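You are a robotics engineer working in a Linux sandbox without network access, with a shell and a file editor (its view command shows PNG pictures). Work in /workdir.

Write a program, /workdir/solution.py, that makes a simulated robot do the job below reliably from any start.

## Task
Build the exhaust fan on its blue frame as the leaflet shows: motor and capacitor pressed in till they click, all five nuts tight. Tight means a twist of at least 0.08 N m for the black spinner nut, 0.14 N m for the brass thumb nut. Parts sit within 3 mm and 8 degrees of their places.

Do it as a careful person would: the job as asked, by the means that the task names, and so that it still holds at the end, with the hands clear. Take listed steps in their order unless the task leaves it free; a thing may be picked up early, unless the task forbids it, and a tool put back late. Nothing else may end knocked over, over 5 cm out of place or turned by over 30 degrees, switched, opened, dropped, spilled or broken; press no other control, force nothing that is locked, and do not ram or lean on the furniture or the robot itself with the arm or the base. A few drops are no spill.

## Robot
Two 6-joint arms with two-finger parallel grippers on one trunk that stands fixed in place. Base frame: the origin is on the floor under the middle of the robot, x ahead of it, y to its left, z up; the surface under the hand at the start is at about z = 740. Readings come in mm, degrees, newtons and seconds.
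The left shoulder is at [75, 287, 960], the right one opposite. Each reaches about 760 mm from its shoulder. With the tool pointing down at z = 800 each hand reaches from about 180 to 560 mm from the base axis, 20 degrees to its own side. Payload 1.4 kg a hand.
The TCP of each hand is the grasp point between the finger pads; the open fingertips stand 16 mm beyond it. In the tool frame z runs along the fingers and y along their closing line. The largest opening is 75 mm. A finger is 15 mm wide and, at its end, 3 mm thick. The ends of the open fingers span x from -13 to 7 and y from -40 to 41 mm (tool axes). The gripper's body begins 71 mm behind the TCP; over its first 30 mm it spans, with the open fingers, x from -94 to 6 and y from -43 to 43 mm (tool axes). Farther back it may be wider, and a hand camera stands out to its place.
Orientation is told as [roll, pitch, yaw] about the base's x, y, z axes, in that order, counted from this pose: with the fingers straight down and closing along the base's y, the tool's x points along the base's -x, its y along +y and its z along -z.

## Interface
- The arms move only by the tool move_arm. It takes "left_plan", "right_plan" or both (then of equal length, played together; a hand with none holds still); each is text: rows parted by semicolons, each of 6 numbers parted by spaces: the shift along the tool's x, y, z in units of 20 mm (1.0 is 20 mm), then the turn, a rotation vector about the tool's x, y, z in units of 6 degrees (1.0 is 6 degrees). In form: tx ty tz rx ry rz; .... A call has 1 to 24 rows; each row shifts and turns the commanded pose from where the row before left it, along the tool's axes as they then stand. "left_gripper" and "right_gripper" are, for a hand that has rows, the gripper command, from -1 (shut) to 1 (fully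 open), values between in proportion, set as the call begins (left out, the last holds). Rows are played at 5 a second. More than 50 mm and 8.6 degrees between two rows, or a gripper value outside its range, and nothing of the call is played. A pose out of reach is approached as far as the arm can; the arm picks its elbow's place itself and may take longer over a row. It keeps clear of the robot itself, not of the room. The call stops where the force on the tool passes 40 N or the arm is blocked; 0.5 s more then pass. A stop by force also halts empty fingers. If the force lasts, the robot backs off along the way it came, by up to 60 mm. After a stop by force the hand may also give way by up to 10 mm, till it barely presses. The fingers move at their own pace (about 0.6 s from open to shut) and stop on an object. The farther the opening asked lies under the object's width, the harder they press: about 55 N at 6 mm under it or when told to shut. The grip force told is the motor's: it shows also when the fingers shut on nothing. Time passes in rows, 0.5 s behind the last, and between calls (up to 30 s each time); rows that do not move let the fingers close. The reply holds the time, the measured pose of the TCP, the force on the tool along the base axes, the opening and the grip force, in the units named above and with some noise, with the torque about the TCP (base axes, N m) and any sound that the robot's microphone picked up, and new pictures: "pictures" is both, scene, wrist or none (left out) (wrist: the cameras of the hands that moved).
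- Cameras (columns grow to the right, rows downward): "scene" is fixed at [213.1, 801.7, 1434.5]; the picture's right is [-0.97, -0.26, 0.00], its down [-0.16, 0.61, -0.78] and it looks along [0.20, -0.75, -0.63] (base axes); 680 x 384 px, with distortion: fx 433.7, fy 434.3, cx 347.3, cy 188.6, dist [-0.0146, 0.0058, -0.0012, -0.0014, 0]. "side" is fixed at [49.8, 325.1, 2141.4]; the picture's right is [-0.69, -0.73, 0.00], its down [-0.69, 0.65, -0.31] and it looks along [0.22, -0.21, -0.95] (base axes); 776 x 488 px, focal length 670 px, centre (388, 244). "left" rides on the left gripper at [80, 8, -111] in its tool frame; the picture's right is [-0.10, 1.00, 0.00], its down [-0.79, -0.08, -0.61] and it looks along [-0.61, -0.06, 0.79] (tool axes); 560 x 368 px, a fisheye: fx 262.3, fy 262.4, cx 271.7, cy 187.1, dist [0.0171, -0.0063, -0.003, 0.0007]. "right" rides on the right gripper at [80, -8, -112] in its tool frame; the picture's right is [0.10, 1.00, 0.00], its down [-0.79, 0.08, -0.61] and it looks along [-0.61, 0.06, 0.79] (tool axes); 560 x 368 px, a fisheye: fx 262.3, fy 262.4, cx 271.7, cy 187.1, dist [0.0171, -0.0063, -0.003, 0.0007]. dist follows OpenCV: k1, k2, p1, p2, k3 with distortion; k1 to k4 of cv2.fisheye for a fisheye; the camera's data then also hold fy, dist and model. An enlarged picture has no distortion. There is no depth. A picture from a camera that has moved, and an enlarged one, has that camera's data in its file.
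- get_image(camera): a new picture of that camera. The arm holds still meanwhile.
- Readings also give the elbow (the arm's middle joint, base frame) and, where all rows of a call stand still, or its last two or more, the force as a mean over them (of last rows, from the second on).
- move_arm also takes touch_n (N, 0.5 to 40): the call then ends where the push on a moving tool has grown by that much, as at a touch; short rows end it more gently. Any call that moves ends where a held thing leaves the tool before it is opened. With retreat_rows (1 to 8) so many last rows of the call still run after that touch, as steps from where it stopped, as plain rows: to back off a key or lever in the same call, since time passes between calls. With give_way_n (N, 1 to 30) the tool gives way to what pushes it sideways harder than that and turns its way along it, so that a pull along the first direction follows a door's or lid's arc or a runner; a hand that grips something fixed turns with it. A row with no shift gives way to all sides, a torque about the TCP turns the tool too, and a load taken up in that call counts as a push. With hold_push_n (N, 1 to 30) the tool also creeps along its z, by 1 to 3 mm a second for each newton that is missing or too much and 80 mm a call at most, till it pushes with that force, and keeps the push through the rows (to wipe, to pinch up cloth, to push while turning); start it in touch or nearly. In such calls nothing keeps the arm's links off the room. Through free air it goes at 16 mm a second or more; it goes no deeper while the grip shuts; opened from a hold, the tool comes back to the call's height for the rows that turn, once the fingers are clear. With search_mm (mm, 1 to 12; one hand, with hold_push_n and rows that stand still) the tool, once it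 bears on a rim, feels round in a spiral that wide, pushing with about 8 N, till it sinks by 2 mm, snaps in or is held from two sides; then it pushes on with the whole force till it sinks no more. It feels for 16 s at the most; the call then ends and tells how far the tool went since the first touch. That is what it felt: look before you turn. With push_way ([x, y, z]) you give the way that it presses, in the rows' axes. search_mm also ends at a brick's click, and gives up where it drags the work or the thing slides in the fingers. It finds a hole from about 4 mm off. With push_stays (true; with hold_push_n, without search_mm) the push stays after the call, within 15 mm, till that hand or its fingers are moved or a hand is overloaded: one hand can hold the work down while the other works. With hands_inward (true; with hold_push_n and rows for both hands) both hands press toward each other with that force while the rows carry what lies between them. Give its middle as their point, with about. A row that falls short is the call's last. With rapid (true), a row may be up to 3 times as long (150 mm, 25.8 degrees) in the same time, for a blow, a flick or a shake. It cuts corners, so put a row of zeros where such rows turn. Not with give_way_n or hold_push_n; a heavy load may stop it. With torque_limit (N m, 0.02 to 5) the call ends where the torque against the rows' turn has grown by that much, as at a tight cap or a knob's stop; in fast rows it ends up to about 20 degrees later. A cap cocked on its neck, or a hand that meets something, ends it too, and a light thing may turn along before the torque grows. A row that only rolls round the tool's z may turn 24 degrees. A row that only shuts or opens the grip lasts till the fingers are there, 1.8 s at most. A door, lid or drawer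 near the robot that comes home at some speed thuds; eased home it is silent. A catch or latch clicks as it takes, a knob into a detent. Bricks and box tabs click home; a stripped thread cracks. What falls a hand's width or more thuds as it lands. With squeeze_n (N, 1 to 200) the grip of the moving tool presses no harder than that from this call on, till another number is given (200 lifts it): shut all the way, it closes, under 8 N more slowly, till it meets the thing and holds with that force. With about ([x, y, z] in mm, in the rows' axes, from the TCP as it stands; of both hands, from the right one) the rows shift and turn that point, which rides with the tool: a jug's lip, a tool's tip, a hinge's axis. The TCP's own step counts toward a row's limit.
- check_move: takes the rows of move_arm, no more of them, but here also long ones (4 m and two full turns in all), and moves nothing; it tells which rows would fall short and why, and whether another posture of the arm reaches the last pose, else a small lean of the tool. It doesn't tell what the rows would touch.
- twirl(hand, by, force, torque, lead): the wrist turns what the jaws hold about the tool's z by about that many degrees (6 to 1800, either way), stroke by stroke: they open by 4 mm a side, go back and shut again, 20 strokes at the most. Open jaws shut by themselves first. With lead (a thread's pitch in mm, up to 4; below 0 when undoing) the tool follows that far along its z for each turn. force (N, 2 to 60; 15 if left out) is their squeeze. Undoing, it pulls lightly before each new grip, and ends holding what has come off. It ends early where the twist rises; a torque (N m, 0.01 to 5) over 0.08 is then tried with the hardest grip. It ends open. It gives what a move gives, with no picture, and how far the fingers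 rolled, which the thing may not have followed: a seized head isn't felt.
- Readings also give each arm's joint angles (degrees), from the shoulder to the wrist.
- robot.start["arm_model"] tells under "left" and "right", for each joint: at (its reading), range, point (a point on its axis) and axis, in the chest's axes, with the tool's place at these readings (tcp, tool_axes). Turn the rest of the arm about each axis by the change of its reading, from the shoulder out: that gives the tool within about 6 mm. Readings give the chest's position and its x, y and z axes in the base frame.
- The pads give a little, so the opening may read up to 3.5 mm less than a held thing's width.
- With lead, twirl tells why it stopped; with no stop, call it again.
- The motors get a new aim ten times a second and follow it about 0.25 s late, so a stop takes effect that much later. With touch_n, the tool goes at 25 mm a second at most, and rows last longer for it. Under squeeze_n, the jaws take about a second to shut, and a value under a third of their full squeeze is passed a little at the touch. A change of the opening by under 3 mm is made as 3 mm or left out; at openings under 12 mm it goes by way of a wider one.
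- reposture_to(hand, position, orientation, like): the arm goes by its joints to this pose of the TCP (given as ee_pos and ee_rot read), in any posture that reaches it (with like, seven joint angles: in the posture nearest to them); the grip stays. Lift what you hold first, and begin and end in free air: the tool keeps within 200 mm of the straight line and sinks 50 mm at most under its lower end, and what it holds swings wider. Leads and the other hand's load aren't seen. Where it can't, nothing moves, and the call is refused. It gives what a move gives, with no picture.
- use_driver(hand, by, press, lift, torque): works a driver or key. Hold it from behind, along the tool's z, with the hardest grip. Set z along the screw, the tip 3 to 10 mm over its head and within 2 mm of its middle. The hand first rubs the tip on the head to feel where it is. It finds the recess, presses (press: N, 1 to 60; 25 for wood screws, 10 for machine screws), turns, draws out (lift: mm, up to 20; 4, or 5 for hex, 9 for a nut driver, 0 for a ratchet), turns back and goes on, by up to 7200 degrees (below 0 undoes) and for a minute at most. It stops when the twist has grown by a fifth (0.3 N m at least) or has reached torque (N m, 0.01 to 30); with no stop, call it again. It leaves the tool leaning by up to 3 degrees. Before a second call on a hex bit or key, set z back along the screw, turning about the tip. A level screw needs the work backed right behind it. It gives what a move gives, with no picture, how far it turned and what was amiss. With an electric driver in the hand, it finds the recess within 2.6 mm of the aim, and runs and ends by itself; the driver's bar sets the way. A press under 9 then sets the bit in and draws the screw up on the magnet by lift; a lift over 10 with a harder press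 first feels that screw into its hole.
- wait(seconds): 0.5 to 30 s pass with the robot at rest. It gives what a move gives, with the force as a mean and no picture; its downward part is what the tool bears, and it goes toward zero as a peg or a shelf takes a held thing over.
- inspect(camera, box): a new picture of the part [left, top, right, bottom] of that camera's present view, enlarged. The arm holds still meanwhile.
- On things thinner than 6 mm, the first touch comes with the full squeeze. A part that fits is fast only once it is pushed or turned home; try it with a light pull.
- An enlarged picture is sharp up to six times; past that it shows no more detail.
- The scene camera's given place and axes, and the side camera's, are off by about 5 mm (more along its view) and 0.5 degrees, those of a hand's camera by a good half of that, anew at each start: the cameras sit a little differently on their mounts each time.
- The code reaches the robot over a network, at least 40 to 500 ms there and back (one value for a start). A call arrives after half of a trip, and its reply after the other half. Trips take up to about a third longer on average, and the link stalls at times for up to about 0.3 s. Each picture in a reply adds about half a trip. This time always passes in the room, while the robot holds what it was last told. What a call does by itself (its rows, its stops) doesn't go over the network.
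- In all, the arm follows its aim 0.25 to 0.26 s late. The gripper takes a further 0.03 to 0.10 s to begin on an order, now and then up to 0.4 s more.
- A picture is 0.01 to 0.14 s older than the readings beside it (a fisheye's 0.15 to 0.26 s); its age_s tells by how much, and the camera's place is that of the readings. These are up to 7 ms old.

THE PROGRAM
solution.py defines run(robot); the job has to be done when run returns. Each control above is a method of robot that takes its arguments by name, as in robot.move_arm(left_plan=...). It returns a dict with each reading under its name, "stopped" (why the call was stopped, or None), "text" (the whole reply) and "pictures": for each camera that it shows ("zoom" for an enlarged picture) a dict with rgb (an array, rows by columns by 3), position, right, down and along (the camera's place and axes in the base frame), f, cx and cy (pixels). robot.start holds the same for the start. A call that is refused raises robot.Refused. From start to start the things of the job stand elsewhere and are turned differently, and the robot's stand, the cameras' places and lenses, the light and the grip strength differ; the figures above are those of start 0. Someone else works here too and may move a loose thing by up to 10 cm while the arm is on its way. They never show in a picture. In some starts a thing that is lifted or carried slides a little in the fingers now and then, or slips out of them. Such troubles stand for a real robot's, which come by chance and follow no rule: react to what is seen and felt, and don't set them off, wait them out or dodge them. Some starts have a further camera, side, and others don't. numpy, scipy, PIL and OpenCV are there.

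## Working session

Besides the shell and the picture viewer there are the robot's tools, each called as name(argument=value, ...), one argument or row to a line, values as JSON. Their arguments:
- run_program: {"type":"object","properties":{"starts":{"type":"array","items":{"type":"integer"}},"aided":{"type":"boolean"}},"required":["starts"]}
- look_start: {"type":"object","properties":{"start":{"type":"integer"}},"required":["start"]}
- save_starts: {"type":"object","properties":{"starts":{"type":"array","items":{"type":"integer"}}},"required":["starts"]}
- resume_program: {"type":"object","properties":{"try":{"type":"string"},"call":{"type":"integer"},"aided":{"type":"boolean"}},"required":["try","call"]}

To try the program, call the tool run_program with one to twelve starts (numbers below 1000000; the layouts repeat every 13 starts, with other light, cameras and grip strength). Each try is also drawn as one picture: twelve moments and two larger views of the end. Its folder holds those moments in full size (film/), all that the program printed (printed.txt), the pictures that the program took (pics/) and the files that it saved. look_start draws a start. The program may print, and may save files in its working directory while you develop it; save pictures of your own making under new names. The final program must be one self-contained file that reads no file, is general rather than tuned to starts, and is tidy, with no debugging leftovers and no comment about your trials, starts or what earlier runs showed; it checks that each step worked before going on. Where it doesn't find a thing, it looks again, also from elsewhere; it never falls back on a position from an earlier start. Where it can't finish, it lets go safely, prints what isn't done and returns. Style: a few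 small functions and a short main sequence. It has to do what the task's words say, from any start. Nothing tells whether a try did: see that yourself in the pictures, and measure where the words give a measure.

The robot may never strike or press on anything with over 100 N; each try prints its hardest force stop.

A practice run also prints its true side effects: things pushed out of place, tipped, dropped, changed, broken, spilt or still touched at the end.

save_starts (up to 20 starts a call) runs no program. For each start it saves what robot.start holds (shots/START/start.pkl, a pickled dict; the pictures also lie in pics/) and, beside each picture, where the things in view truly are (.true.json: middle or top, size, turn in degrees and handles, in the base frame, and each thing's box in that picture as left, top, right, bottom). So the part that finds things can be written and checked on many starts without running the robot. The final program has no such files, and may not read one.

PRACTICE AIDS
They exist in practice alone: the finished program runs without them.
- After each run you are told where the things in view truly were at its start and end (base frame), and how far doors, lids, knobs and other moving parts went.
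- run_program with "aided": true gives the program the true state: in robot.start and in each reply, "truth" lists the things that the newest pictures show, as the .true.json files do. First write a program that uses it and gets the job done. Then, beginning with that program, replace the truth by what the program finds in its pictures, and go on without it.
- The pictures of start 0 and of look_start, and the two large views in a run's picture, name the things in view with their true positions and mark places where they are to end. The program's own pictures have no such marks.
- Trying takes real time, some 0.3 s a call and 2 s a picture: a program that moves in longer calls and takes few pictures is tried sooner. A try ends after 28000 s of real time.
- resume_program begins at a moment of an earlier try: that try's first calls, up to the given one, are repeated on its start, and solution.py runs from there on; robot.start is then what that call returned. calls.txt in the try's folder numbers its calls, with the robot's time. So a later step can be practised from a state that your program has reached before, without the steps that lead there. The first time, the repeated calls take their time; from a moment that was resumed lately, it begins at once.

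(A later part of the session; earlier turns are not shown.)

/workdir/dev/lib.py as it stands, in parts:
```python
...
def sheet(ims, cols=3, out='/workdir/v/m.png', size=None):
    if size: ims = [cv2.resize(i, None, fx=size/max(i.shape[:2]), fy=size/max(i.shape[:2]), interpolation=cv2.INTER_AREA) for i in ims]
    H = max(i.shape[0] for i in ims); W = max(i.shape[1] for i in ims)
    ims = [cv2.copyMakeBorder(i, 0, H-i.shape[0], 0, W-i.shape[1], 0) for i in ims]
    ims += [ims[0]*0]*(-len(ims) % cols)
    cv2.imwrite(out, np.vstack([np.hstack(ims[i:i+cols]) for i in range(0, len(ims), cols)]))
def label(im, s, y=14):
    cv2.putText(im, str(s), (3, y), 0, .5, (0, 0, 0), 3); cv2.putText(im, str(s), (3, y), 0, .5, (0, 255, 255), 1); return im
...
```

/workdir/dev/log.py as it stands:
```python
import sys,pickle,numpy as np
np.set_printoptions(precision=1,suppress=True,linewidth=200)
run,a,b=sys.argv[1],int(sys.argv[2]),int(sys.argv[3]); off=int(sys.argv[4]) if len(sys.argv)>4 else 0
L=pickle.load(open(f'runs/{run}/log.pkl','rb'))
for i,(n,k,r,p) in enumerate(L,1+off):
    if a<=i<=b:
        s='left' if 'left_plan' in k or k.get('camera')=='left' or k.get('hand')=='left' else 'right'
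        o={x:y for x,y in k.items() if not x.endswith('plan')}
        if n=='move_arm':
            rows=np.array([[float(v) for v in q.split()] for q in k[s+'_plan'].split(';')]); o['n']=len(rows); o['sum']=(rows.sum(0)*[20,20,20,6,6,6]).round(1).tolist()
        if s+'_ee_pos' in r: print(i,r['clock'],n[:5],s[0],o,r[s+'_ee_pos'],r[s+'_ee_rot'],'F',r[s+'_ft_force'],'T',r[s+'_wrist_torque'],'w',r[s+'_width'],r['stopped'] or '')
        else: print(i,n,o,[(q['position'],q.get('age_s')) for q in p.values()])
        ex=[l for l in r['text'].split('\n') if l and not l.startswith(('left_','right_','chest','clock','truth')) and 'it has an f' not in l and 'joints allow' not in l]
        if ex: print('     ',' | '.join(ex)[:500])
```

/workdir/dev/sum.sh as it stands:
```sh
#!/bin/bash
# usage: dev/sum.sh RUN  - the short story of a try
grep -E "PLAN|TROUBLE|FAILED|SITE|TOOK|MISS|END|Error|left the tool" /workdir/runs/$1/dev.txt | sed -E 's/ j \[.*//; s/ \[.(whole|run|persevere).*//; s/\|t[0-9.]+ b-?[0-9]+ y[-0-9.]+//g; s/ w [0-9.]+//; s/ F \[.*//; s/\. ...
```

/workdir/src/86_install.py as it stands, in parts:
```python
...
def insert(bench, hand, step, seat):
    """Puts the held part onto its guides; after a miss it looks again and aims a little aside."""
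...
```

run_program(
  starts=[1001,2004,3010,4009,5003,6013],
  aided=false,
)

```text
start 1001: the program ran to its end; ended at 2214 s after 1228 calls; force stops 0; side effects: none; picture: runs/046_start1001/film.png
truly, at the start (base frame, mm): blue exhaust fan frame middle [466.0, 63.0, 791.0], turned -93.0 degrees; yellow shaft collar middle [451.0, -110.0, 746.0], turned -125.0 degrees; small red rotor middle [282.0, 52.0, 755.0], turned -121.0 degrees; cream duct ring middle [375.0, 307.0, 756.0], turned -96.0 degrees; small black guard middle [557.0, 255.0, 759.0], turned 178.0 degrees; long spacer middle [368.0, -85.0, 786.0], turned 90.0 degrees; long spacer middle [368.0, -135.0, 786.0], turned 90.0 degrees; long spacer middle [368.0, -185.0, 786.0], turned 90.0 degrees; long spacer middle [368.0, -235.0, 786.0], turned 90.0 degrees; small grey motor middle [569.0, -94.0, 762.0], turned -175.0 degrees; small round capacitor middle [447.0, -293.0, 750.0], turned -71.0 degrees; black spinner nut middle [346.0, -288.0, 749.0], turned -7.0 degrees; brass thumb nut middle [238.0, -323.0, 747.0], turned 77.0 degrees; brass thumb nut middle [490.0, -210.0, 747.0], turned 107.0 degrees; brass thumb nut middle [286.0, -319.0, 747.0], turned -39.0 degrees; brass thumb nut middle [213.0, -138.0, 747.0], turned -171.0 degrees
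truly, at the end (base frame, mm): blue exhaust fan frame middle [326.0, 47.0, 791.0], turned -3.0 degrees; yellow shaft collar middle [326.0, 47.0, 791.0], turned -7.0 degrees; small red rotor middle [327.0, 45.0, 812.0], turned -105.0 degrees; cream duct ring middle [325.0, 47.0, 808.0], turned 177.0 degrees; small black guard middle [326.0, 48.0, 844.0], turned 177.0 degrees; long spacer middle [388.0, -22.0, 784.0], turned 108.0 degrees; long spacer middle [396.0, 109.0, 784.0], turned 65.0 degrees; long spacer middle [256.0, -15.0, 784.0], turned 79.0 degrees; long spacer middle [263.0, 117.0, 784.0], turned 90.0 degrees; small grey motor middle [325.0, 42.0, 792.0], turned -2.0 degrees; small round capacitor middle [379.0, 44.0, 766.0], turned -20.0 degrees; black spinner nut middle [326.0, 47.0, 836.0], turned -155.0 degrees; brass thumb nut middle [264.0, 117.0, 835.0], turned 59.0 degrees; brass thumb nut middle [395.0, 109.0, 835.0], turned -115.0 degrees; brass thumb nut middle [256.0, -15.0, 835.0], turned -138.0 degrees; brass thumb nut middle [388.0, -23.0, 835.0], turned -9.0 degrees
The fan is built.
['#558 the spinner nut is not where it was']

start 2004: the program ran to its end; ended at 2200 s after 1177 calls; force stops 0; side effects: none; picture: runs/046_start2004/film.png
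truly, at the start (base frame, mm): blue exhaust fan frame middle [584.0, 14.0, 791.0], turned -168.0 degrees; yellow shaft collar middle [409.0, -356.0, 746.0], turned 64.0 degrees; small red rotor middle [394.0, 12.0, 755.0], turned 35.0 degrees; cream duct ring middle [386.0, 310.0, 756.0], turned -50.0 degrees; small black guard middle [682.0, 248.0, 759.0], turned -101.0 degrees; long spacer middle [468.0, -135.0, 786.0], turned 90.0 degrees; long spacer middle [468.0, -185.0, 786.0], turned 90.0 degrees; long spacer middle [468.0, -235.0, 786.0], turned 90.0 degrees; long spacer middle [468.0, -285.0, 786.0], turned 90.0 degrees; small grey motor middle [673.0, -393.0, 762.0], turned -91.0 degrees; small round capacitor middle [541.0, -269.0, 750.0], turned 81.0 degrees; black spinner nut middle [375.0, -202.0, 757.0], turned 94.0 degrees; brass thumb nut middle [473.0, 140.0, 747.0], turned -92.0 degrees; brass thumb nut middle [659.0, -131.0, 747.0], turned -158.0 degrees; brass thumb nut middle [549.0, -349.0, 747.0], turned -168.0 degrees; brass thumb nut middle [370.0, -148.0, 755.0], turned 130.0 degrees
truly, at the end (base frame, mm): blue exhaust fan frame middle [369.0, 9.0, 791.0], turned 179.0 degrees; yellow shaft collar middle [368.0, 9.0, 791.0], turned 171.0 degrees; small red rotor middle [369.0, 11.0, 812.0], turned 43.0 degrees; cream duct ring middle [369.0, 9.0, 808.0], turned -1.0 degrees; small black guard middle [368.0, 9.0, 844.0], turned 179.0 degrees; long spacer middle [436.0, 74.0, 784.0], turned 148.0 degrees; long spacer middle [433.0, -58.0, 784.0], turned 88.0 degrees; long spacer middle [302.0, -56.0, 784.0], turned 100.0 degrees; long spacer middle [305.0, 77.0, 784.0], turned 60.0 degrees; small grey motor middle [369.0, 14.0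, 792.0], turned 178.0 degrees; small round capacitor middle [316.0, 10.0, 766.0], turned -33.0 degrees; black spinner nut middle [369.0, 9.0, 836.0], turned 122.0 degrees; brass thumb nut middle [433.0, -58.0, 835.0], turned 80.0 degrees; brass thumb nut middle [301.0, -55.0, 835.0], turned -177.0 degrees; brass thumb nut middle [304.0, 77.0, 835.0], turned 40.0 degrees; brass thumb nut middle [436.0, 73.0, 835.0], turned -61.0 degrees
The fan is built.
['#330 the capacitor is not where it was']

start 3010: the program ran to its end; ended at 2439 s after 1185 calls; force stops 0; side effects: none; picture: runs/046_start3010/film.png
truly, at the start (base frame, mm): blue exhaust fan frame middle [546.0, 68.0, 791.0], turned -175.0 degrees; yellow shaft collar middle [278.0, -67.0, 746.0], turned -161.0 degrees; small red rotor middle [286.0, 26.0, 755.0], turned -78.0 degrees; cream duct ring middle [299.0, 235.0, 756.0], turned -102.0 degrees; small black guard middle [537.0, 312.0, 759.0], turned 152.0 degrees; long spacer middle [368.0, -135.0, 786.0], turned 90.0 degrees; long spacer middle [368.0, -185.0, 786.0], turned 90.0 degrees; long spacer middle [368.0, -235.0, 786.0], turned 90.0 degrees; long spacer middle [368.0, -285.0, 786.0], turned 90.0 degrees; small grey motor middle [575.0, -89.0, 762.0], turned -95.0 degrees; small round capacitor middle [608.0, -304.0, 750.0], turned -32.0 degrees; black spinner nut middle [463.0, -206.0, 749.0], turned 110.0 degrees; brass thumb nut middle [392.0, -13.0, 747.0], turned -123.0 degrees; brass thumb nut middle [551.0, -276.0, 747.0], turned 97.0 degrees; brass thumb nut middle [445.0, -72.0, 747.0], turned 54.0 degrees; brass thumb nut middle [232.0, -217.0, 747.0], turned -11.0 degrees
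truly, at the end (base frame, mm): blue exhaust fan frame middle [327.0, -5.0, 791.0], turned 90.0 degrees; yellow shaft collar middle [430.0, -141.0, 746.0], turned 80.0 degrees; small red rotor middle [471.0, -314.0, 755.0], turned 90.0 degrees; cream duct ring middle [299.0, 235.0, 756.0], turned -102.0 degrees; small black guard middle [537.0, 312.0, 759.0], turned 152.0 degrees; long spacer middle [368.0, -135.0, 786.0], turned 90.0 degrees; long spacer middle [368.0, -185.0, 786.0], turned 90.0 degrees; long spacer middle [368.0, -235.0, 786.0], turned 90.0 degrees; long spacer middle [368.0, -285.0, 786.0], turned 90.0 degrees; small grey motor middle [320.0, -11.0, 799.0], turned 87.0 degrees; small round capacitor middle [608.0, -304.0, 750.0], turned -32.0 degrees; black spinner nut middle [463.0, -206.0, 749.0], turned 110.0 degrees; brass thumb nut middle [471.0, -141.0, 747.0], turned -124.0 degrees; brass thumb nut middle [551.0, -276.0, 747.0], turned 97.0 degrees; brass thumb nut middle [445.0, -72.0, 747.0], turned 54.0 degrees; brass thumb nut middle [232.0, -217.0, 747.0], turned -11.0 degrees
Stopped, because no motor was found. Not done: motor, capacitor, collar, rotor, spinner nut, spacer, spacer, spacer, spacer, duct, guard, thumb nut, thumb nut, thumb nut, thumb nut.
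['#419 the motor is not in its place', '#547 no motor was found', '#675 no motor was found', '#802 no motor was found', '#932 no motor was found', '#1059 no motor was found', '#1183 no motor was found']

start 4009: the program ran to its end; ended at 2099 s after 1071 calls; force stops 0; side effects: none; picture: runs/046_start4009/film.png
truly, at the start (base frame, mm): blue exhaust fan frame middle [573.0, 99.0, 791.0], turned -88.0 degrees; yellow shaft collar middle [495.0, -161.0, 746.0], turned -15.0 degrees; small red rotor middle [340.0, 130.0, 755.0], turned 174.0 degrees; cream duct ring middle [377.0, 337.0, 756.0], turned -176.0 degrees; small black guard middle [582.0, 344.0, 759.0], turned -105.0 degrees; long spacer middle [397.0, 18.0, 786.0], turned 95.0 degrees; long spacer middle [402.0, -32.0, 786.0], turned 95.0 degrees; long spacer middle [406.0, -82.0, 786.0], turned 95.0 degrees; long spacer middle [410.0, -131.0, 786.0], turned 95.0 degrees; small grey motor middle [606.0, -101.0, 762.0], turned -137.0 degrees; small round capacitor middle [485.0, -17.0, 750.0], turned 83.0 degrees; black spinner nut middle [503.0, -74.0, 749.0], turned -29.0 degrees; brass thumb nut middle [530.0, -295.0, 747.0], turned -151.0 degrees; brass thumb nut middle [324.0, 30.0, 755.0], turned 69.0 degrees; brass thumb nut middle [504.0, -232.0, 747.0], turned -126.0 degrees; brass thumb nut middle [310.0, -42.0, 755.0], turned -44.0 degrees
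truly, at the end (base frame, mm): blue exhaust fan frame middle [351.0, 145.0, 791.0], turned 1.0 degrees; yellow shaft collar middle [351.0, 145.0, 791.0], turned -55.0 degrees; small red rotor middle [352.0, 144.0, 812.0], turned -57.0 degrees; cream duct ring middle [351.0, 145.0, 808.0], turned -179.0 degrees; small black guard middle [351.0, 145.0, 844.0], turned -179.0 degrees; long spacer middle [418.0, 80.0, 784.0], turned 118.0 degrees; long spacer middle [415.0, 212.0, 784.0], turned 24.0 degrees; long spacer middle [286.0, 78.0, 784.0], turned 177.0 degrees; long spacer middle [283.0, 209.0, 784.0], turned -82.0 degrees; small grey motor middle [351.0, 140.0, 792.0], turned 1.0 degrees; small round capacitor middle [404.0, 146.0, 766.0], turned -47.0 degrees; black spinner nut middle [351.0, 145.0, 836.0], turned -99.0 degrees; brass thumb nut middle [283.0, 209.0, 835.0], turned -17.0 degrees; brass thumb nut middle [418.0, 80.0, 835.0], turned 75.0 degrees; brass thumb nut middle [286.0, 77.0, 835.0], turned 94.0 degrees; brass thumb nut middle [415.0, 212.0, 835.0], turned -106.0 degrees
The fan is built.
[]

start 5003: the program ran to its end; ended at 2806 s after 1481 calls; force stops 0; side effects: none; picture: runs/046_start5003/film.png
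truly, at the start (base frame, mm): blue exhaust fan frame middle [471.0, 65.0, 791.0], turned -88.0 degrees; yellow shaft collar middle [250.0, -31.0, 746.0], turned -175.0 degrees; small red rotor middle [268.0, 86.0, 755.0], turned 141.0 degrees; cream duct ring middle [295.0, 302.0, 756.0], turned 99.0 degrees; small black guard middle [511.0, 274.0, 759.0], turned 89.0 degrees; long spacer middle [368.0, -85.0, 786.0], turned 90.0 degrees; long spacer middle [368.0, -135.0, 786.0], turned 90.0 degrees; long spacer middle [368.0, -185.0, 786.0], turned 90.0 degrees; long spacer middle [368.0, -235.0, 786.0], turned 90.0 degrees; small grey motor middle [659.0, -282.0, 762.0], turned -38.0 degrees; small round capacitor middle [316.0, -325.0, 750.0], turned 64.0 degrees; black spinner nut middle [449.0, -133.0, 749.0], turned 55.0 degrees; brass thumb nut middle [258.0, -297.0, 747.0], turned 163.0 degrees; brass thumb nut middle [585.0, 98.0, 747.0], turned -32.0 degrees; brass thumb nut middle [540.0, -200.0, 747.0], turned -141.0 degrees; brass thumb nut middle [597.0, -27.0, 747.0], turned -50.0 degrees
truly, at the end (base frame, mm): blue exhaust fan frame middle [322.0, 71.0, 791.0], turned -105.0 degrees; yellow shaft collar middle [323.0, 71.0, 791.0], turned 155.0 degrees; small red rotor middle [324.0, 70.0, 812.0], turned -95.0 degrees; cream duct ring middle [322.0, 71.0, 808.0], turned 75.0 degrees; small black guard middle [322.0, 71.0, 844.0], turned 75.0 degrees; long spacer middle [369.0, -10.0, 784.0], turned 57.0 degrees; long spacer middle [403.0, 117.0, 784.0], turned 63.0 degrees; long spacer middle [242.0, 25.0, 784.0], turned 53.0 degrees; long spacer middle [276.0, 152.0, 784.0], turned 90.0 degrees; small grey motor middle [317.0, 72.0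, 792.0], turned -105.0 degrees; small round capacitor middle [308.0, 20.0, 766.0], turned -81.0 degrees; black spinner nut middle [322.0, 71.0, 836.0], turned -152.0 degrees; brass thumb nut middle [276.0, 152.0, 835.0], turned 149.0 degrees; brass thumb nut middle [369.0, -10.0, 835.0], turned 138.0 degrees; brass thumb nut middle [241.0, 24.0, 835.0], turned -113.0 degrees; brass thumb nut middle [403.0, 117.0, 835.0], turned 32.0 degrees
The fan is built.
['#132 the rotor is not where it was', '#568 the collar is not where it was', '#662 the collar has swung in the fingers', '#676 the collar did not stay where it was put']

start 6013: the program ran to its end; ended at 2100 s after 1169 calls; force stops 0; side effects: none; picture: runs/046_start6013/film.png
truly, at the start (base frame, mm): blue exhaust fan frame middle [546.0, 68.0, 791.0], turned -175.0 degrees; yellow shaft collar middle [278.0, -67.0, 746.0], turned -161.0 degrees; small red rotor middle [286.0, 26.0, 755.0], turned -78.0 degrees; cream duct ring middle [298.0, 235.0, 756.0], turned -102.0 degrees; small black guard middle [537.0, 313.0, 759.0], turned 152.0 degrees; long spacer middle [368.0, -135.0, 786.0], turned 90.0 degrees; long spacer middle [368.0, -185.0, 786.0], turned 90.0 degrees; long spacer middle [368.0, -235.0, 786.0], turned 90.0 degrees; long spacer middle [368.0, -285.0, 786.0], turned 90.0 degrees; small grey motor middle [575.0, -89.0, 762.0], turned -95.0 degrees; small round capacitor middle [608.0, -304.0, 750.0], turned -32.0 degrees; black spinner nut middle [463.0, -206.0, 749.0], turned 110.0 degrees; brass thumb nut middle [392.0, -12.0, 747.0], turned -123.0 degrees; brass thumb nut middle [552.0, -275.0, 747.0], turned 97.0 degrees; brass thumb nut middle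 [445.0, -71.0, 747.0], turned 54.0 degrees; brass thumb nut middle [232.0, -216.0, 747.0], turned -11.0 degrees
truly, at the end (base frame, mm): blue exhaust fan frame middle [326.0, -4.0, 791.0], turned 91.0 degrees; yellow shaft collar middle [327.0, -4.0, 791.0], turned -180.0 degrees; small red rotor middle [325.0, -4.0, 812.0], turned 109.0 degrees; cream duct ring middle [326.0, -4.0, 808.0], turned -89.0 degrees; small black guard middle [326.0, -5.0, 844.0], turned -179.0 degrees; long spacer middle [392.0, 63.0, 784.0], turned 80.0 degrees; long spacer middle [393.0, -69.0, 784.0], turned 73.0 degrees; long spacer middle [259.0, 61.0, 784.0], turned 21.0 degrees; long spacer middle [262.0, -71.0, 784.0], turned 94.0 degrees; small grey motor middle [331.0, -4.0, 792.0], turned 91.0 degrees; small round capacitor middle [325.0, 49.0, 766.0], turned 150.0 degrees; black spinner nut middle [326.0, -4.0, 836.0], turned -49.0 degrees; brass thumb nut middle [393.0, -69.0, 835.0], turned -162.0 degrees; brass thumb nut middle [261.0, -71.0, 835.0], turned 61.0 degrees; brass thumb nut middle [391.0, 63.0, 835.0], turned -25.0 degrees; brass thumb nut middle [259.0, 61.0, 835.0], turned 15.0 degrees
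The fan is built.
['#772 the thumb nut is not where it was', '#810 the thumb nut is not where it was']
```

```bash
cd /workdir && dev/sum.sh 046_start3010 160 | head -30; grep -n "JOB 5" runs/046_start3010/dev.txt; awk '/JOB 5/{f=1} f{print}' runs/046_start3010/dev.txt | cut -c1-220 | head -90
```

```text
 182 #96 SITE [325 -10 740]
 182 #96 PLAN rotor right final [279 28 740] -> [464 -320 740] lean 0 -> 0
 226 #124 PLAN thumb nut right final [385 -8 740] -> [466 -146 740] lean 0 -> 0
 272 #155 PLAN collar right final [277 -71 740] -> [422 -146 740] lean 0 -> 0
 316 #185 PLAN frame left final [544 62 740] -> [325 -10 740] lean 20 -> 20
 548 #309 PLAN motor right via [617 -89 764] -> [583 -97 764] lean 30 -> 30
 600 #339 PLAN motor left via [585 -97 764] -> [500 120 740] lean 46 -> 45
 665 #369 PLAN motor left final [499 119 740] -> [324 -9 745] lean 9 -> 10
 731 #409   SEAT-MISS motor False
 744 #413   SEAT-MISS motor False
 749 #416   SEAT-MISS motor False
 755 #419   SEAT-MISS motor False
 755 #419 TROUBLE the motor is not in its place
1027 #547 TOOK STOCK [325 -10 740] lacking ['motor']
1027 #547 TROUBLE no motor was found
1307 #675 TOOK STOCK [324 -11 740] lacking ['motor']
1307 #675 TROUBLE no motor was found
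1590 #802 TOOK STOCK [324 -11 740] lacking ['motor']
1590 #802 TROUBLE no motor was found
1883 #932 TOOK STOCK [325 -11 740] lacking ['motor']
1883 #932 TROUBLE no motor was found
2170 #1059 TOOK STOCK [324 -11 740] lacking ['motor']
2170 #1059 TROUBLE no motor was found
2433 #1183 TOOK STOCK [325 -11 740] lacking ['motor']
2433 #1183 TROUBLE no motor was found
2433 #1183 FAILED motor []
2438 #1185 END pics 496 real 2480 cpu 844
228: 548.7 #309 JOB 5 motor
 548.7 #309 JOB 5 motor
 548.7 #309 PLAN motor right via [617.5 -89.2 764.8|t90.0 b175 y-95.4] -> [583.8 -97.0 764.8|t90.0 b150 y-120.0] w 7.9 lean 30 -> 30 j [ 24.  55.  73.  21. -10.  33.] [ 29.  55.  72.  31. -22.  61.]
 559.6 #313   examine motor mark 0.71 [617.6 -95.3 762.1|t90.4 b174 y-96.3] moved [ 0.1 -6.1 -2.7 -0.6 -0.4 -0.3]
 567.7 #318   examine motor mark 0.58 [617.0 -93.7 761.7|t90.5 b174 y-96.4] moved [-0.7  1.6 -3.3 -0.  -0.1 -0. ]
 577.3 #323   sink 5 left [-0.94  0.32 -0.95  0.2   0.1   0.11]
 581.5 #326   picked motor width 7.4 force [ 0.7  0.2 -7.4] held [-43.63  -0.    33.74] nominal [-45.03  -0.    33.3 ]
 587.0 #329   load share 0.61 held [-43.18   0.32  33.45] [-15.74 -57.4   27.32] width 7.4
 593.6 #333   sink 4 left [ 0.17  0.23 -1.37  0.08 -0.18 -0.15]
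 600.9 #339   examine motor mark 0.67 [585.2 -97.2 764.7|t90.8 b150 y-121.2] moved [ 1.4 -0.2 -0.2 -0.8 -0.5 -0. ]
 600.9 #339   SET DOWN motor [585.2 -97.2 764.7|t90.8 b150 y-121.2] off [ 1.4 -0.2 -0.2 -0.8 -0.5 -0. ]
 600.9 #339 PLAN motor left via [585.2 -97.2 764.7|t90.8 b150 y-121.2] -> [500.0 120.0 740.0|t0.0 b0 y50.0] w 7.9 lean 46 -> 45 j [-40.  59.  75.   1.  11.  -1.] [ -3.  63.  70.  54. -44. -78.]
 622.6 #345   examine motor mark 0.73 [587.0 -97.9 765.4|t90.5 b151 y-120.2] moved [ 1.8 -0.7  0.1  0.   0.3  0.6]
 630.5 #349   examine motor mark 0.60 [587.1 -98.5 765.4|t90.5 b151 y-120.0] moved [ 0.1 -0.6  0.3 -0.3  0.1  0.3]
 639.2 #353   sink 4 left [-0.45  0.8  -1.31  0.1   0.26 -0.1 ]
 643.3 #356   picked motor width 7.4 force [ 0.   0.1 -9.4] held [-35.05  -0.    44.61] nominal [-36.77  -0.    44.07]
 652.6 #360   load share 0.64 held [-34.65   0.16  44.53] [-11.45 -43.18  27.81] width 7.4
 658.2 #363   sink 3 left [-0.7  -0.32 -1.38 -0.42 -0.34 -0.29]
 665.8 #369   examine motor mark 0.71 [499.4 119.1 740.0|t0.6 b14 y50.2] moved [-0.6 -0.9 -0.  -0.1  0.6  0.2]
 665.8 #369   SET DOWN motor [499.4 119.1 740.0|t0.6 b14 y50.2] off [-0.6 -0.9 -0.  -0.1  0.6  0.2]
 665.8 #369 PLAN motor left final [499.4 119.1 740.0|t0.6 b14 y50.2] -> [324.9 -9.3 745.0|t0.0 b0 y89.8] w 7.9 lean 9 -> 10 j [-22.  55.  65.  51.   3.  -9.] [-47.  38.  93.  46.  11. -74.]
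 678.4 #374   examine motor mark 0.66 [501.6 121.5 739.8|t0.4 b-56 y50.5] moved [ 2.2  2.4 -0.4  0.5 -0.3  0.3]
 686.7 #379   examine motor mark 0.59 [501.0 121.2 738.8|t0.5 b-55 y50.6] moved [-0.6 -0.3 -1.3  0.1  0.1  0.1]
 693.1 #382   sink 3 left [-0.88  0.21 -1.48 -0.11  0.02  0.3 ]
 697.2 #385   picked motor width 7.4 force [ 3.3 -0.9 -7.1] held [10.17 -0.   59.82] nominal [ 9.03 -0.   58.51]
 703.4 #389   load share 0.71 held [ 9.99  0.04 58.48] [ -5.41   9.07 -60.26] width 7.4
 703.4 #389   frame share 0.77 moved [-0.5 -0.5  0.9  0.   0.1 -0.1] [324.4 -9.7 740.9|t0.1 b-14 y89.7] []
 707.8 #390   rehearse off [-1.4 -1.  -1.5 -0.2 -0.1 -0.1] trail [-0.15 -0.05  0.07 -0.51  0.49 -0.21]
 709.8 #391   rehearse off [-0.5 -1.4  1.4 -0.  -0.  -0.1] trail [ 0.05 -0.06  0.42 -0.84  0.47 -0.08]
 711.1 #394   load share 0.70 held [10.01  0.03 58.49] [ -5.4    9.09 -60.27] width 7.4
 711.1 #394   frame share 0.74 moved [-0.8 -2.7  0.1 -0.1 -0.1 -0.2] [323.6 -12.5 741.0|t0.1 b92 y89.5] []
 717.0 #395   RAN IN motor entry 15.5 rel [ 1.6  0.1 12.3] [ 0.  -0.1  0.1] F [ 2.1 -3.2  8.6] strain [ 2.2 -1.2 -4. ] w 7.4
 718.5 #396   LOWER in rel [-1.4  8.9  5.5] [ 1.7  0.5 -0.2] F [-2.4 -0.2 13.6] strain [ 9.7  1.5 -7.9] w 7.6 
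 726.4 #404   PRESSED False rel [-0.3 17.6 -6.9] [ 3.6  0.5 -0.3] F [-5.1  1.8 34.6] strain [ 15.9  -0.1 -19.4] w 7.4
 731.8 #409   frame share 0.81 moved [ 1.5  2.1  0.4  0.1 -0.1  0.1] [325.1 -10.4 741.4|t0.1 b-170 y89.7] []
 731.8 #409   SEAT-MISS motor False
 744.4 #413   frame share 0.82 moved [ 0.   0.1 -1.2 -0.   0.1  0.1] [325.1 -10.2 740.2|t0.0 b65 y89.8] []
 744.4 #413   SEAT-MISS motor False
 749.1 #416   frame share 0.85 moved [-1.2  1.6  0.2 -0.  -0.   0.2] [323.9 -8.7 740.4|t0.0 b123 y90.0] []
 749.1 #416   SEAT-MISS motor False
 755.0 #419   frame share 0.85 moved [ 2.1 -0.5  0.2  0.1  0.1 -0.1] [326.0 -9.2 740.6|t0.1 b-23 y89.9] []
 755.0 #419   SEAT-MISS motor False
 755.0 #419 TROUBLE the motor is not in its place ['whole', 'run', 'persevere', 'persevere', 'install', 'make_fast', 'check_on_guides']
 767.3 #424   frame share 0.81 moved [-0.1 -1.5  0.  -0.   0.  -0.1] [325.9 -10.6 740.0|t0.1 b75 y89.8] []
 767.3 #425   frame share 0.80 moved [-0.1  0.1  0.3  0.   0.   0. ] [325.7 -10.5 740.3|t0.1 b39 y89.8] []
 776.9 #430   examine duct mark 0.98 [293.5 233.0 738.1|t0.5 b-36 y77.9] 
 776.9 #430     credence 1.00
 776.9 #431   examine guard mark 0.81 [530.6 308.8 738.0|t0.8 b-37 y61.9] 
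 776.9 #431     credence 1.00
 776.9 #432   examine spacer mark 0.75 [253.5 0.0 746.5|t89.2 b0 y59.2] 
 776.9 #432     credence 0.60
 784.8 #436   examine spacer mark 0.48 [672.0 83.0 747.3|t90.6 b76 y-66.2] 
 784.8 #436     credence 0.24
 784.8 #437   examine thumb nut mark 1.00 [442.7 -73.6 738.3|t0.1 b-90 y-0.0] 
 784.8 #437     credence 1.00
 784.8 #437   examine collar mark 0.46 [446.0 -72.1 748.3|t90.1 b129 y-82.6] 
 784.8 #437     credence 0.53
 792.4 #441   examine motor mark 0.31 [661.8 164.2 764.7|t90.4 b-9 y-100.2] 
 792.4 #442   examine spacer mark 0.15 [471.5 -149.9 746.3|t91.1 b-98 y134.0] 
 792.4 #442   examine capacitor mark 0.14 [464.4 -234.0 750.0|t90.2 b94 y-114.5] 
 792.4 #442   examine spinner nut mark 0.94 [461.9 -207.0 739.7|t0.1 b113 y-0.0] 
 792.4 #442     credence 1.00
 792.4 #443   examine spacer mark 0.77 [367.8 -137.5 747.3|t0.5 b-114 y0.0] 
 792.4 #443     credence 1.15
 792.4 #443   examine capacitor mark 0.18 [365.1 -186.1 787.0|t179.9 b38 y-180.0] 
 792.4 #444   examine spacer mark 0.24 [516.6 192.6 740.8|t0.2 b-131 y0.0] 
 792.4 #445   examine spacer mark 0.47 [554.6 297.6 747.2|t89.8 b27 y-10.3] 
 792.4 #445     credence 0.60
 792.4 #446   examine thumb nut mark 0.40 [419.9 -141.0 751.1|t89.5 b6 y67.3] 
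 792.4 #446   examine collar mark 0.97 [429.4 -144.8 738.3|t0.5 b173 y-0.0] 
 792.4 #446     credence 1.00
 792.4 #447   examine thumb nut mark 0.95 [469.2 -141.3 741.2|t0.1 b-124 y-0.0] 
 792.4 #447     credence 1.00
 814.4 #451   examine spacer mark 0.51 [190.9 28.7 746.8|t90.0 b90 y-92.8] 
 814.4 #451     credence 0.50
 814.4 #452   examine thumb nut mark 0.75 [229.9 -217.3 742.3|t0.1 b111 y-0.0] 
 814.4 #452     credence 1.00
 827.1 #457   examine rotor mark 0.90 [466.2 -322.8 740.8|t0.2 b77 y-0.0] 
 827.1 #457     credence 1.00
 827.1 #458   examine spacer mark 0.64 [365.5 -193.9 741.6|t0.5 b79 y-0.0] 
 827.1 #458     credence 1.15
 827.1 #458   examine capacitor mark 0.17 [382.0 -198.9 739.8|t0.4 b-98 y0.0] 
 827.1 #459   examine spacer mark 0.63 [366.0 -245.0 741.1|t0.3 b65 y-0.0] 
 827.1 #459     credence 1.15
 827.1 #459   examine capacitor mark 0.15 [389.9 -252.0 749.7|t89.4 b-120 y-128.2] 
 827.1 #460   examine spacer mark 0.76 [366.1 -296.7 741.2|t0.5 b66 y0.1] 
 827.1 #460     credence 1.15
 827.1 #460   examine capacitor mark 0.17 [379.8 -317.2 780.0|t179.9 b172 y180.0] 
 827.1 #461   examine thumb nut mark 0.98 [544.2 -282.6 741.1|t0.3 b124 y-0.0] 
 827.1 #461     credence 1.00
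 840.6 #465   examine capacitor mark 0.14 [310.2 -47.7 740.2|t0.0 b15 y0.0] 
```

```bash
cd /workdir && ls runs/046_start3010 | grep -E "o03(8[5-9]|9)|o040|o041"; cat dev/lib.py | head -80; python3 dev/log.py 046_start3010 392 408 0 | cut -c1-230
```

```text
o0389_frame0.jpg
o0389_frame1.jpg
o0389_load.jpg
o0394_frame0.jpg
o0394_frame1.jpg
o0394_load.jpg
o0409_frame0.jpg
o0413_frame0.jpg
o0416_frame0.jpg
o0419_frame0.jpg
"""Loads src/*.py into this namespace (dev only) and adds drawing helpers."""
import glob as _g, pickle, os, sys, time
for _f in sorted(_g.glob('/workdir/src/*.py')): exec(compile(open(_f).read(), _f, 'exec'))
np.set_printoptions(precision=2, suppress=True, linewidth=200)
def overlay(view, items, sc=1, gamma=0.7):
    im = (255*(view.rgb[..., ::-1]/255.)**gamma).astype(np.uint8)
    im = cv2.resize(im, None, fx=sc, fy=sc, interpolation=cv2.INTER_CUBIC)
    for k, (shape, place) in enumerate(items):
        e = view.edges_of(shape, place)
        if len(e):
            for u in view.pixels(carry(place, e[:, :3])):
                cv2.circle(im, tuple((((u+.5)*sc-.5)*16).astype(int)), 12, [(0,255,0),(255,0,255),(0,255,255),(255,255,0)][k%4], -1, cv2.LINE_AA, 4)
    return im
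def sheet(ims, cols=3, out='/workdir/v/m.png', size=None):
    if size: ims = [cv2.resize(i, None, fx=size/max(i.shape[:2]), fy=size/max(i.shape[:2]), interpolation=cv2.INTER_AREA) for i in ims]
    H = max(i.shape[0] for i in ims); W = max(i.shape[1] for i in ims)
    ims = [cv2.copyMakeBorder(i, 0, H-i.shape[0], 0, W-i.shape[1], 0) for i in ims]
    ims += [ims[0]*0]*(-len(ims) % cols)
    cv2.imwrite(out, np.vstack([np.hstack(ims[i:i+cols]) for i in range(0, len(ims), cols)]))
def label(im, s, y=14):
    cv2.putText(im, str(s), (3, y), 0, .5, (0, 0, 0), 3); cv2.putText(im, str(s), (3, y), 0, .5, (0, 255, 255), 1); return im
def load_ck(path):
    src=open('/workdir/dev/hooks.py').read(); g=globals()
    a=src.index('def restore'); b=src.index('def embedded')
    g['ALL_KINDS']={k.name:k for k in LOOSE_KINDS+[FRAME,BOARD]}; g['DEV']={}
    exec(src[a:b],g); a=src.index('def pp'); exec(src[a:src.index('def checkpoint')],g)
    return g['restore'](None,pickle.load(open(path,'rb')))
def load_view(path):
    d=pickle.load(open(path,'rb')); S={k.name:k.shape for k in LOOSE_KINDS+[FRAME,BOARD]}; S.update({'palm':PALM,'f1':FINGERS[1],'f-1':FINGERS[-1]})
    pic=dict(rgb=cv2.imdecode(d['png'],1),f=d['f'][0],fy=d['f'][1],cx=d['c'][0],cy=d['c'][1])
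    if d['fisheye'] is not None: pic.update(model='fisheye',dist=d['fisheye'])
    if 'kind' in d: d['kind']={k.name:k for k in LOOSE_KINDS+[FRAME,BOARD]}[d['kind']]
    return View(pic,d['camera'],[(S[n],p) for n,p in d['blockers'] if n]),d
def view_at(run, call, ck, offset=0):
    """The view that a call of a run gave, and its bench (hands as at that call)."""
    import json
    L=pickle.load(open('/workdir/runs/%s/log.pkl'%run,'rb')); b=load_ck('/workdir/runs/%s/%s'%(run,ck))
    n,k,r,p=L[call-1-offset]; meta=list(p.values())[0]; h=b.hands[int(k['camera']=='right')]
    h.reply=[q[2] for q in L[:call-offset] if h.side+'_ee_pos' in q[2]][-1]; h.angles=joints_for(h.side,h.reading)
    for f in _g.glob('/workdir/runs/%s/pics/*.json'%run):
        if 'true' in f: continue
        d=json.load(open(f))
        if np.allclose(d['position'],meta['position'],atol=0.06) and np.allclose(d['along'],meta['along'],atol=2e-4) and abs(d['f']-meta['f'])<0.1:
            return h.view(dict(meta,rgb=cv2.imread(f[:-4]+'png')[...,::-1])),b,h
392 711.1 wait r {'seconds': 0.5} [258.1, -429.0, 992.6] [0.7, -1.9, -39.4] F [-0.7, 0.4, 0.1] T [-0.01, 0.0, -0.02] w 23.5 
393 inspect {'camera': 'left', 'box': [138, 0, 458, 319]} [(array([234.7, -46.2, 930.4]), 0.256)]
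394 inspect {'camera': 'left', 'box': [181, 73, 367, 259]} [(array([234.6, -46.2, 930.4]), 0.23)]
395 717.0 move_ l {'n': 13, 'sum': [5.3, -1.4, 19.3, 0.1, -0.0, 0.1]} [325.1, -7.6, 818.9] [0.5, -10.9, 26.3] F [2.1, -3.2, 8.6] T [0.0, -0.28, -0.04] w 7.4 
396 718.5 move_ l {'touch_n': 13, 'n': 4, 'sum': [2.2, 0.0, 10.6, 0.0, 0.0, -0.0]} [317.6, -10.3, 812.0] [0.7, -9.1, 25.8] F [-2.4, -0.2, 13.6] T [0.1, -0.2, 0.0] w 7.6 
397 719.5 move_ l {'n': 1, 'sum': [0.6, -0.0, 2.9, 0.0, 0.0, 0.0]} [315.2, -11.7, 809.6] [0.7, -8.1, 25.8] F [-2.9, -0.6, 15.5] T [0.09, -0.15, -0.02] w 7.4 
398 720.5 move_ l {'n': 1, 'sum': [0.6, -0.0, 2.9, 0.0, 0.0, 0.0]} [314.8, -11.7, 809.1] [0.8, -8.1, 25.8] F [-2.9, -0.1, 20.4] T [0.04, -0.1, -0.04] w 7.4 
399 721.5 move_ l {'n': 1, 'sum': [0.6, -0.0, 2.9, 0.0, 0.0, 0.0]} [314.7, -11.6, 808.4] [0.8, -8.0, 25.8] F [-5.9, 1.9, 24.9] T [-0.07, -0.27, 0.06] w 7.4 
400 722.5 move_ l {'n': 1, 'sum': [0.6, -0.0, 2.9, 0.0, 0.0, 0.0]} [313.7, -10.5, 806.5] [1.1, -7.8, 25.8] F [-3.9, -0.2, 28.6] T [0.01, -0.16, 0.02] w 7.4 
401 723.5 move_ l {'n': 1, 'sum': [0.6, -0.0, 2.9, 0.0, 0.0, 0.0]} [312.5, -9.8, 804.6] [1.3, -7.7, 25.8] F [-3.1, 0.3, 28.5] T [-0.02, -0.1, 0.01] w 7.4 
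402 724.5 move_ l {'n': 1, 'sum': [0.6, -0.0, 2.9, 0.0, 0.0, 0.0]} [312.3, -9.5, 802.1] [1.5, -7.5, 25.7] F [-4.2, 1.6, 29.3] T [-0.06, -0.12, 0.02] w 7.6 
403 725.5 move_ l {'n': 1, 'sum': [0.6, -0.0, 2.9, 0.0, 0.0, 0.0]} [311.5, -8.9, 800.2] [1.6, -7.5, 25.7] F [-5.0, 1.3, 30.5] T [-0.04, -0.26, 0.06] w 7.4 
404 726.4 move_ l {'n': 1, 'sum': [0.6, -0.0, 2.9, 0.0, 0.0, 0.0]} [311.4, -8.7, 799.5] [1.6, -7.4, 25.6] F [-5.1, 1.8, 34.6] T [0.02, -0.34, 0.02] w 7.4 
405 727.6 move_ l {'n': 2, 'sum': [10.8, 7.3, -19.5, -1.3, 4.1, 0.9]} [312.8, -12.5, 806.9] [0.4, -7.4, 25.6] F [0.1, -0.3, 16.4] T [0.01, -0.32, -0.03] w 7.4 
406 728.8 move_ l {'left_gripper': -0.36181575433911894, 'n': 1, 'sum': [0.0, 0.0, 0.0, 0.0, 0.0, 0.0]} [309.2, -8.7, 806.8] [1.7, -6.9, 25.5] F [-3.1, 4.4, 15.5] T [-0.11, -0.29, 0.02] w 23.2 
407 730.5 move_ l {'n': 5, 'sum': [-5.6, 2.0, -44.7, 0.0, -0.0, 0.0]} [311.2, -10.4, 841.1] [1.4, -7.0, 25.6] F [3.9, -4.2, -1.5] T [-0.03, -0.03, -0.06] w 23.5 
408 731.8 wait r {'seconds': 0.5} [258.1, -429.0, 992.7] [0.7, -1.9, -39.3] F [0.4, -0.9, -0.7] T [-0.05, 0.02, 0.02] w 23.5 
```

```bash
cd /workdir && python3 -c "
import cv2,sys
sys.path.insert(0,'dev')
from lib import *
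r='runs/046_start3010/'
sheet([label(cv2.imread(r+n+'.jpg'),n) for n in ['o0389_frame1','o0394_frame0','o0394_frame1','o0409_frame0','o0413_frame0','o0419_frame0']],3,size=520)"
```

```text
(no output)
```

View /workdir/v/m.png

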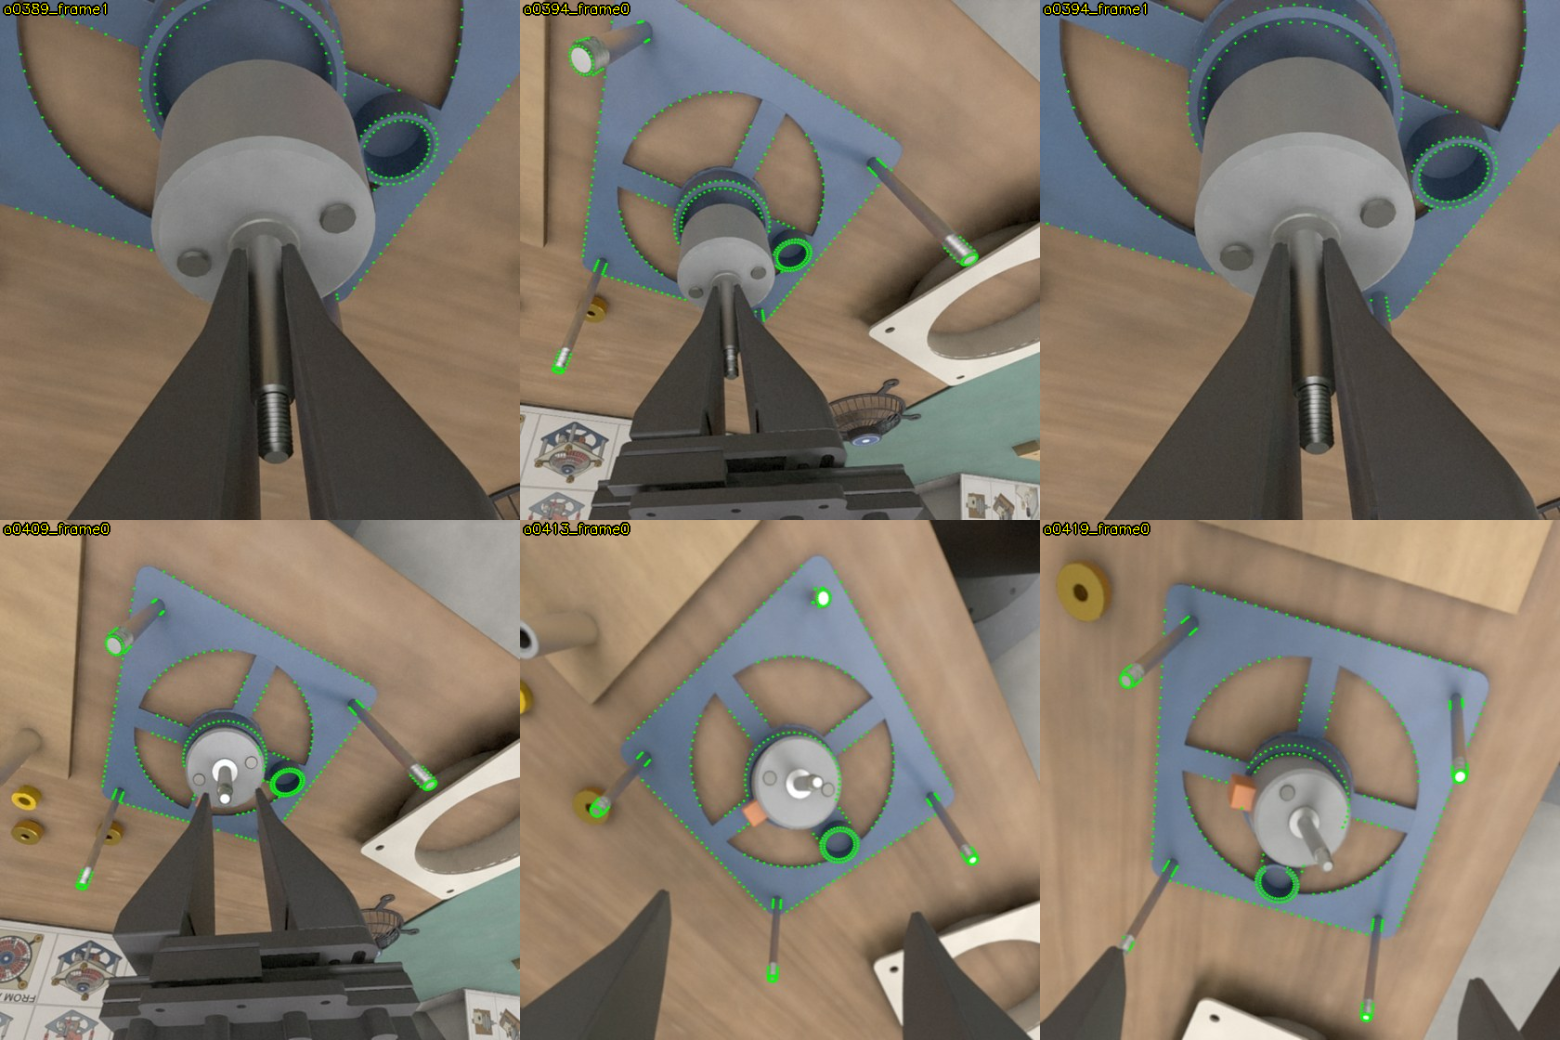

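```bash
cd /workdir && for r in runs/04[1-6]_start*; do awk -v r=${r#runs/} '/RAN IN (motor|capacitor)/{k=$5; sub(/.*entry [0-9.]+ /,""); a=$0; f=1; next} f&&/LOWER/{sub(/.*LOWER /,""); print r, k, a, "=>", $0; f=0; g=1} g&&/PRESSED/{sub(/.*PRESSED /,""); print "     PRESSED", $0; g=0}' $r/dev.txt; done | sed -E 's/ +/ /g; s/\[ /[/g; s/ \]/]/g; s/strain \[[^]]*\]//g; s/ w [0-9.]+//g; s/rel //g; s/_start/_/' | grep -A1 motor | grep -v '^--' | sed -E 's/\] \[[^]]*\] F \[[^ ]+ [^ ]+ /] F/g' | paste -sd' ' | sed 's/ 04/\n04/g' | cut -c1-170
```

```text
041_18 motor [-0.9 1.1 11.7] F-0.1]  => in [-2. -0.8 3.4] F0.5]    PRESSED True [-2.4 -0.5 -4.2] F19.4] 
041_22 motor [0.9 0.7 8.9] F0.5]  => in [0.9 0.9 2.2] F0.4]    PRESSED True [-0.3 1. -0.8] F17.7] 
041_7 motor [-1.2 0.4 8.7] F0.4]  => in [-1.3 1.3 1.7] F2.5]    PRESSED True [-1.3 1.4 -0.9] F16.3] 
042_0 motor [-0.7 0.5 8.7] F-0.5]  => in [-0.3 -0.4 2.7] F-0.7]    PRESSED True [0.3 0.6 -1.2] F15.9] 
042_11 motor [2.4 2.4 13.1] F3.3]  => MISS [2.4 2.4 13.1] F3.3]  
042_11 motor [0.3 0.7 10.9] F-0.5]  => in [0.6 0.4 2.4] F0.5]    PRESSED True [1.9 0.5 -3.] F18.] 
042_2 motor [0.5 0.5 8.7] F0.5]  => in [0.5 0.5 1.7] F0.]    PRESSED True [2.5 1.4 -2.6] F18.9] 
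043_1 motor [0.2 0.2 9.5] F-0.4]  => in [0.2 0.2 1.5] F0.9]    PRESSED True [-0.7 -0.4 -1.] F18.8] 
043_11 motor [-0.1 1.8 12.2] F-2.]  => in [0.4 1.5 1.7] F-0.4]    PRESSED True [1.2 1.3 -3.6] F18.6] 
043_3 motor [-0.2 -1.2 9.4] F-0.4]  => in [-0.5 -0.6 1.9] F-0.7]    PRESSED True [-0.7 -1. -1.8] F20.3] 
043_4 motor [-3.6 -2.9 13.] F7.5]  => MISS [-3.6 -2.9 13.] F7.5]  
043_4 motor [-2.9 -2.7 12.9] F7.2]  => MISS [-2.9 -2.7 12.9] F7.2]  
043_4 motor [-2.4 -2.1 12.9] F4.6]  => MISS [-2.4 -2.1 12.9] F4.6]  
043_4 motor [0.1 -0.6 10.1] F-0.7]  => in [0.1 -0.1 2.] F0.1]    PRESSED True [-1.2 -3.3 -1.9] F17.3] 
044_3 motor [1.7 -1.8 9.8] F0.2]  => in [2. -1.4 1.6] F-0.2]    PRESSED True [1.3 -2.3 -1.8] F15.7] 
044_4 motor [0.4 1.2 13.4] F9.9]  => MISS [0.4 1.2 13.4] F9.9]  
044_4 motor [-0.4 1.9 12.8] F10.5]  => MISS [-0.4 1.9 12.8] F10.5]  
044_4 motor [0.3 -0.7 12.9] F8.8]  => MISS [0.3 -0.7 12.9] F8.8]  
044_4 motor [-1.1 0.7 12.5] F7.5]  => MISS [-1.1 0.7 12.5] F7.5]  
044_4 motor [-0.4 -1.7 13.1] F7.9]  => MISS [-0.4 -1.7 13.1] F7.9]  
044_4 motor [0.5 0.2 12.6] F7.3]  => MISS [0.5 0.2 12.6] F7.3]  
044_4 motor [-0. 0. 8.7] F0.]  => in [-0.5 -0.2 1.8] F0.7]    PRESSED True [-1. -0.7 -1.7] F18.2] 
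044_6 motor [-0.2 -0.1 11.1] F-0.7]  => in [-0.1 -0.3 2.3] F0.3]    PRESSED True [1.6 -0.6 -3.7] F18.3] 
044_8 motor [-0.2 0.4 10.3] F0.1]  => in [-1.1 -0.1 1.6] F4.9]    PRESSED True [-2.2 -0.1 -0.6] F15.6] 
045_10 motor [-0.4 -0.2 10.] F-0.3]  => in [-0.9 -0. 1.7] F2.3]    PRESSED True [-1.7 0.3 -1.3] F20.1] 
045_12 motor [-0.6 0.1 12.8] F7.1]  => MISS [-0.6 0.1 12.8] F7.1]  
045_12 motor [-1.2 0.2 12.6] F7.2]  => MISS [-1.2 0.2 12.6] F7.2]  
045_12 motor [1. 0. 9.] F-0.9]  => in [1.2 -0.2 1.9] F-0.7]    PRESSED True [1.9 -1.2 -3.] F19.2] 
045_17 motor [-0.3 -0.8 10.2] F-0.1]  => in [0.3 -1.1 1.2] F0.5]    PRESSED True [1.3 -1.9 -2.8] F25.6] 
045_24 motor [-0.1 2.4 12.8] F5.7]  => MISS [-0.1 2.4 12.8] F5.7]  
045_24 motor [0.5 0.3 13.6] F8.1]  => MISS [0.5 0.3 13.6] F8.1]  
045_24 motor [2. -0.7 10.6] F-0.8]  => in [2. -0.7 2.4] F0.2]    PRESSED True [2.1 -0.7 -2.7] F18.8] 
046_1001 motor [0.3 0.8 8.9] F0.]  => in [0.2 0.8 2.3] F0.3]    PRESSED True [-0.2 1.2 -2.] F23.7] 
046_2004 motor [-0.2 -1.2 13.2] F10.6]  => MISS [-0.2 -1.2 13.2] F10.6]  
046_2004 motor [-0.8 0.5 13.] F8.8]  => MISS [-0.8 0.5 13.] F8.8]  
046_2004 motor [0.6 0.3 9.8] F-0.5]  => in [0.8 0.3 2.1] F0.2]    PRESSED True [1.6 0.7 -3.] F19.7] 
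046_3010 motor [1.6 0.1 12.3] F8.6]  => in [-1.4 8.9 5.5] F13.6]    PRESSED False [-0.3 17.6 -6.9] F34.6] 
046_4009 motor [1.9 -7.6 14.5] F6.6]  => MISS [1.9 -7.6 14.5] F6.6]  
046_4009 motor [0.7 -0.4 7.6] F-3.]  => in [0.1 -0.5 2.3] F-0.9]    PRESSED True [2.3 -3. -3.7] F17.2] 
046_5003 motor [1.3 -0.2 10.1] F-1.3]  => in [0.5 0.1 2.5] F-0.2]    PRESSED True [1.2 -0.2 -3.9] F21.6] 
046_6013 motor [-0.5 0.9 10.] F0.1]  => in [-0.6 0.7 1.2] F-0.7]    PRESSED True [-0.4 0.3 -2.6] F20.7] 
```

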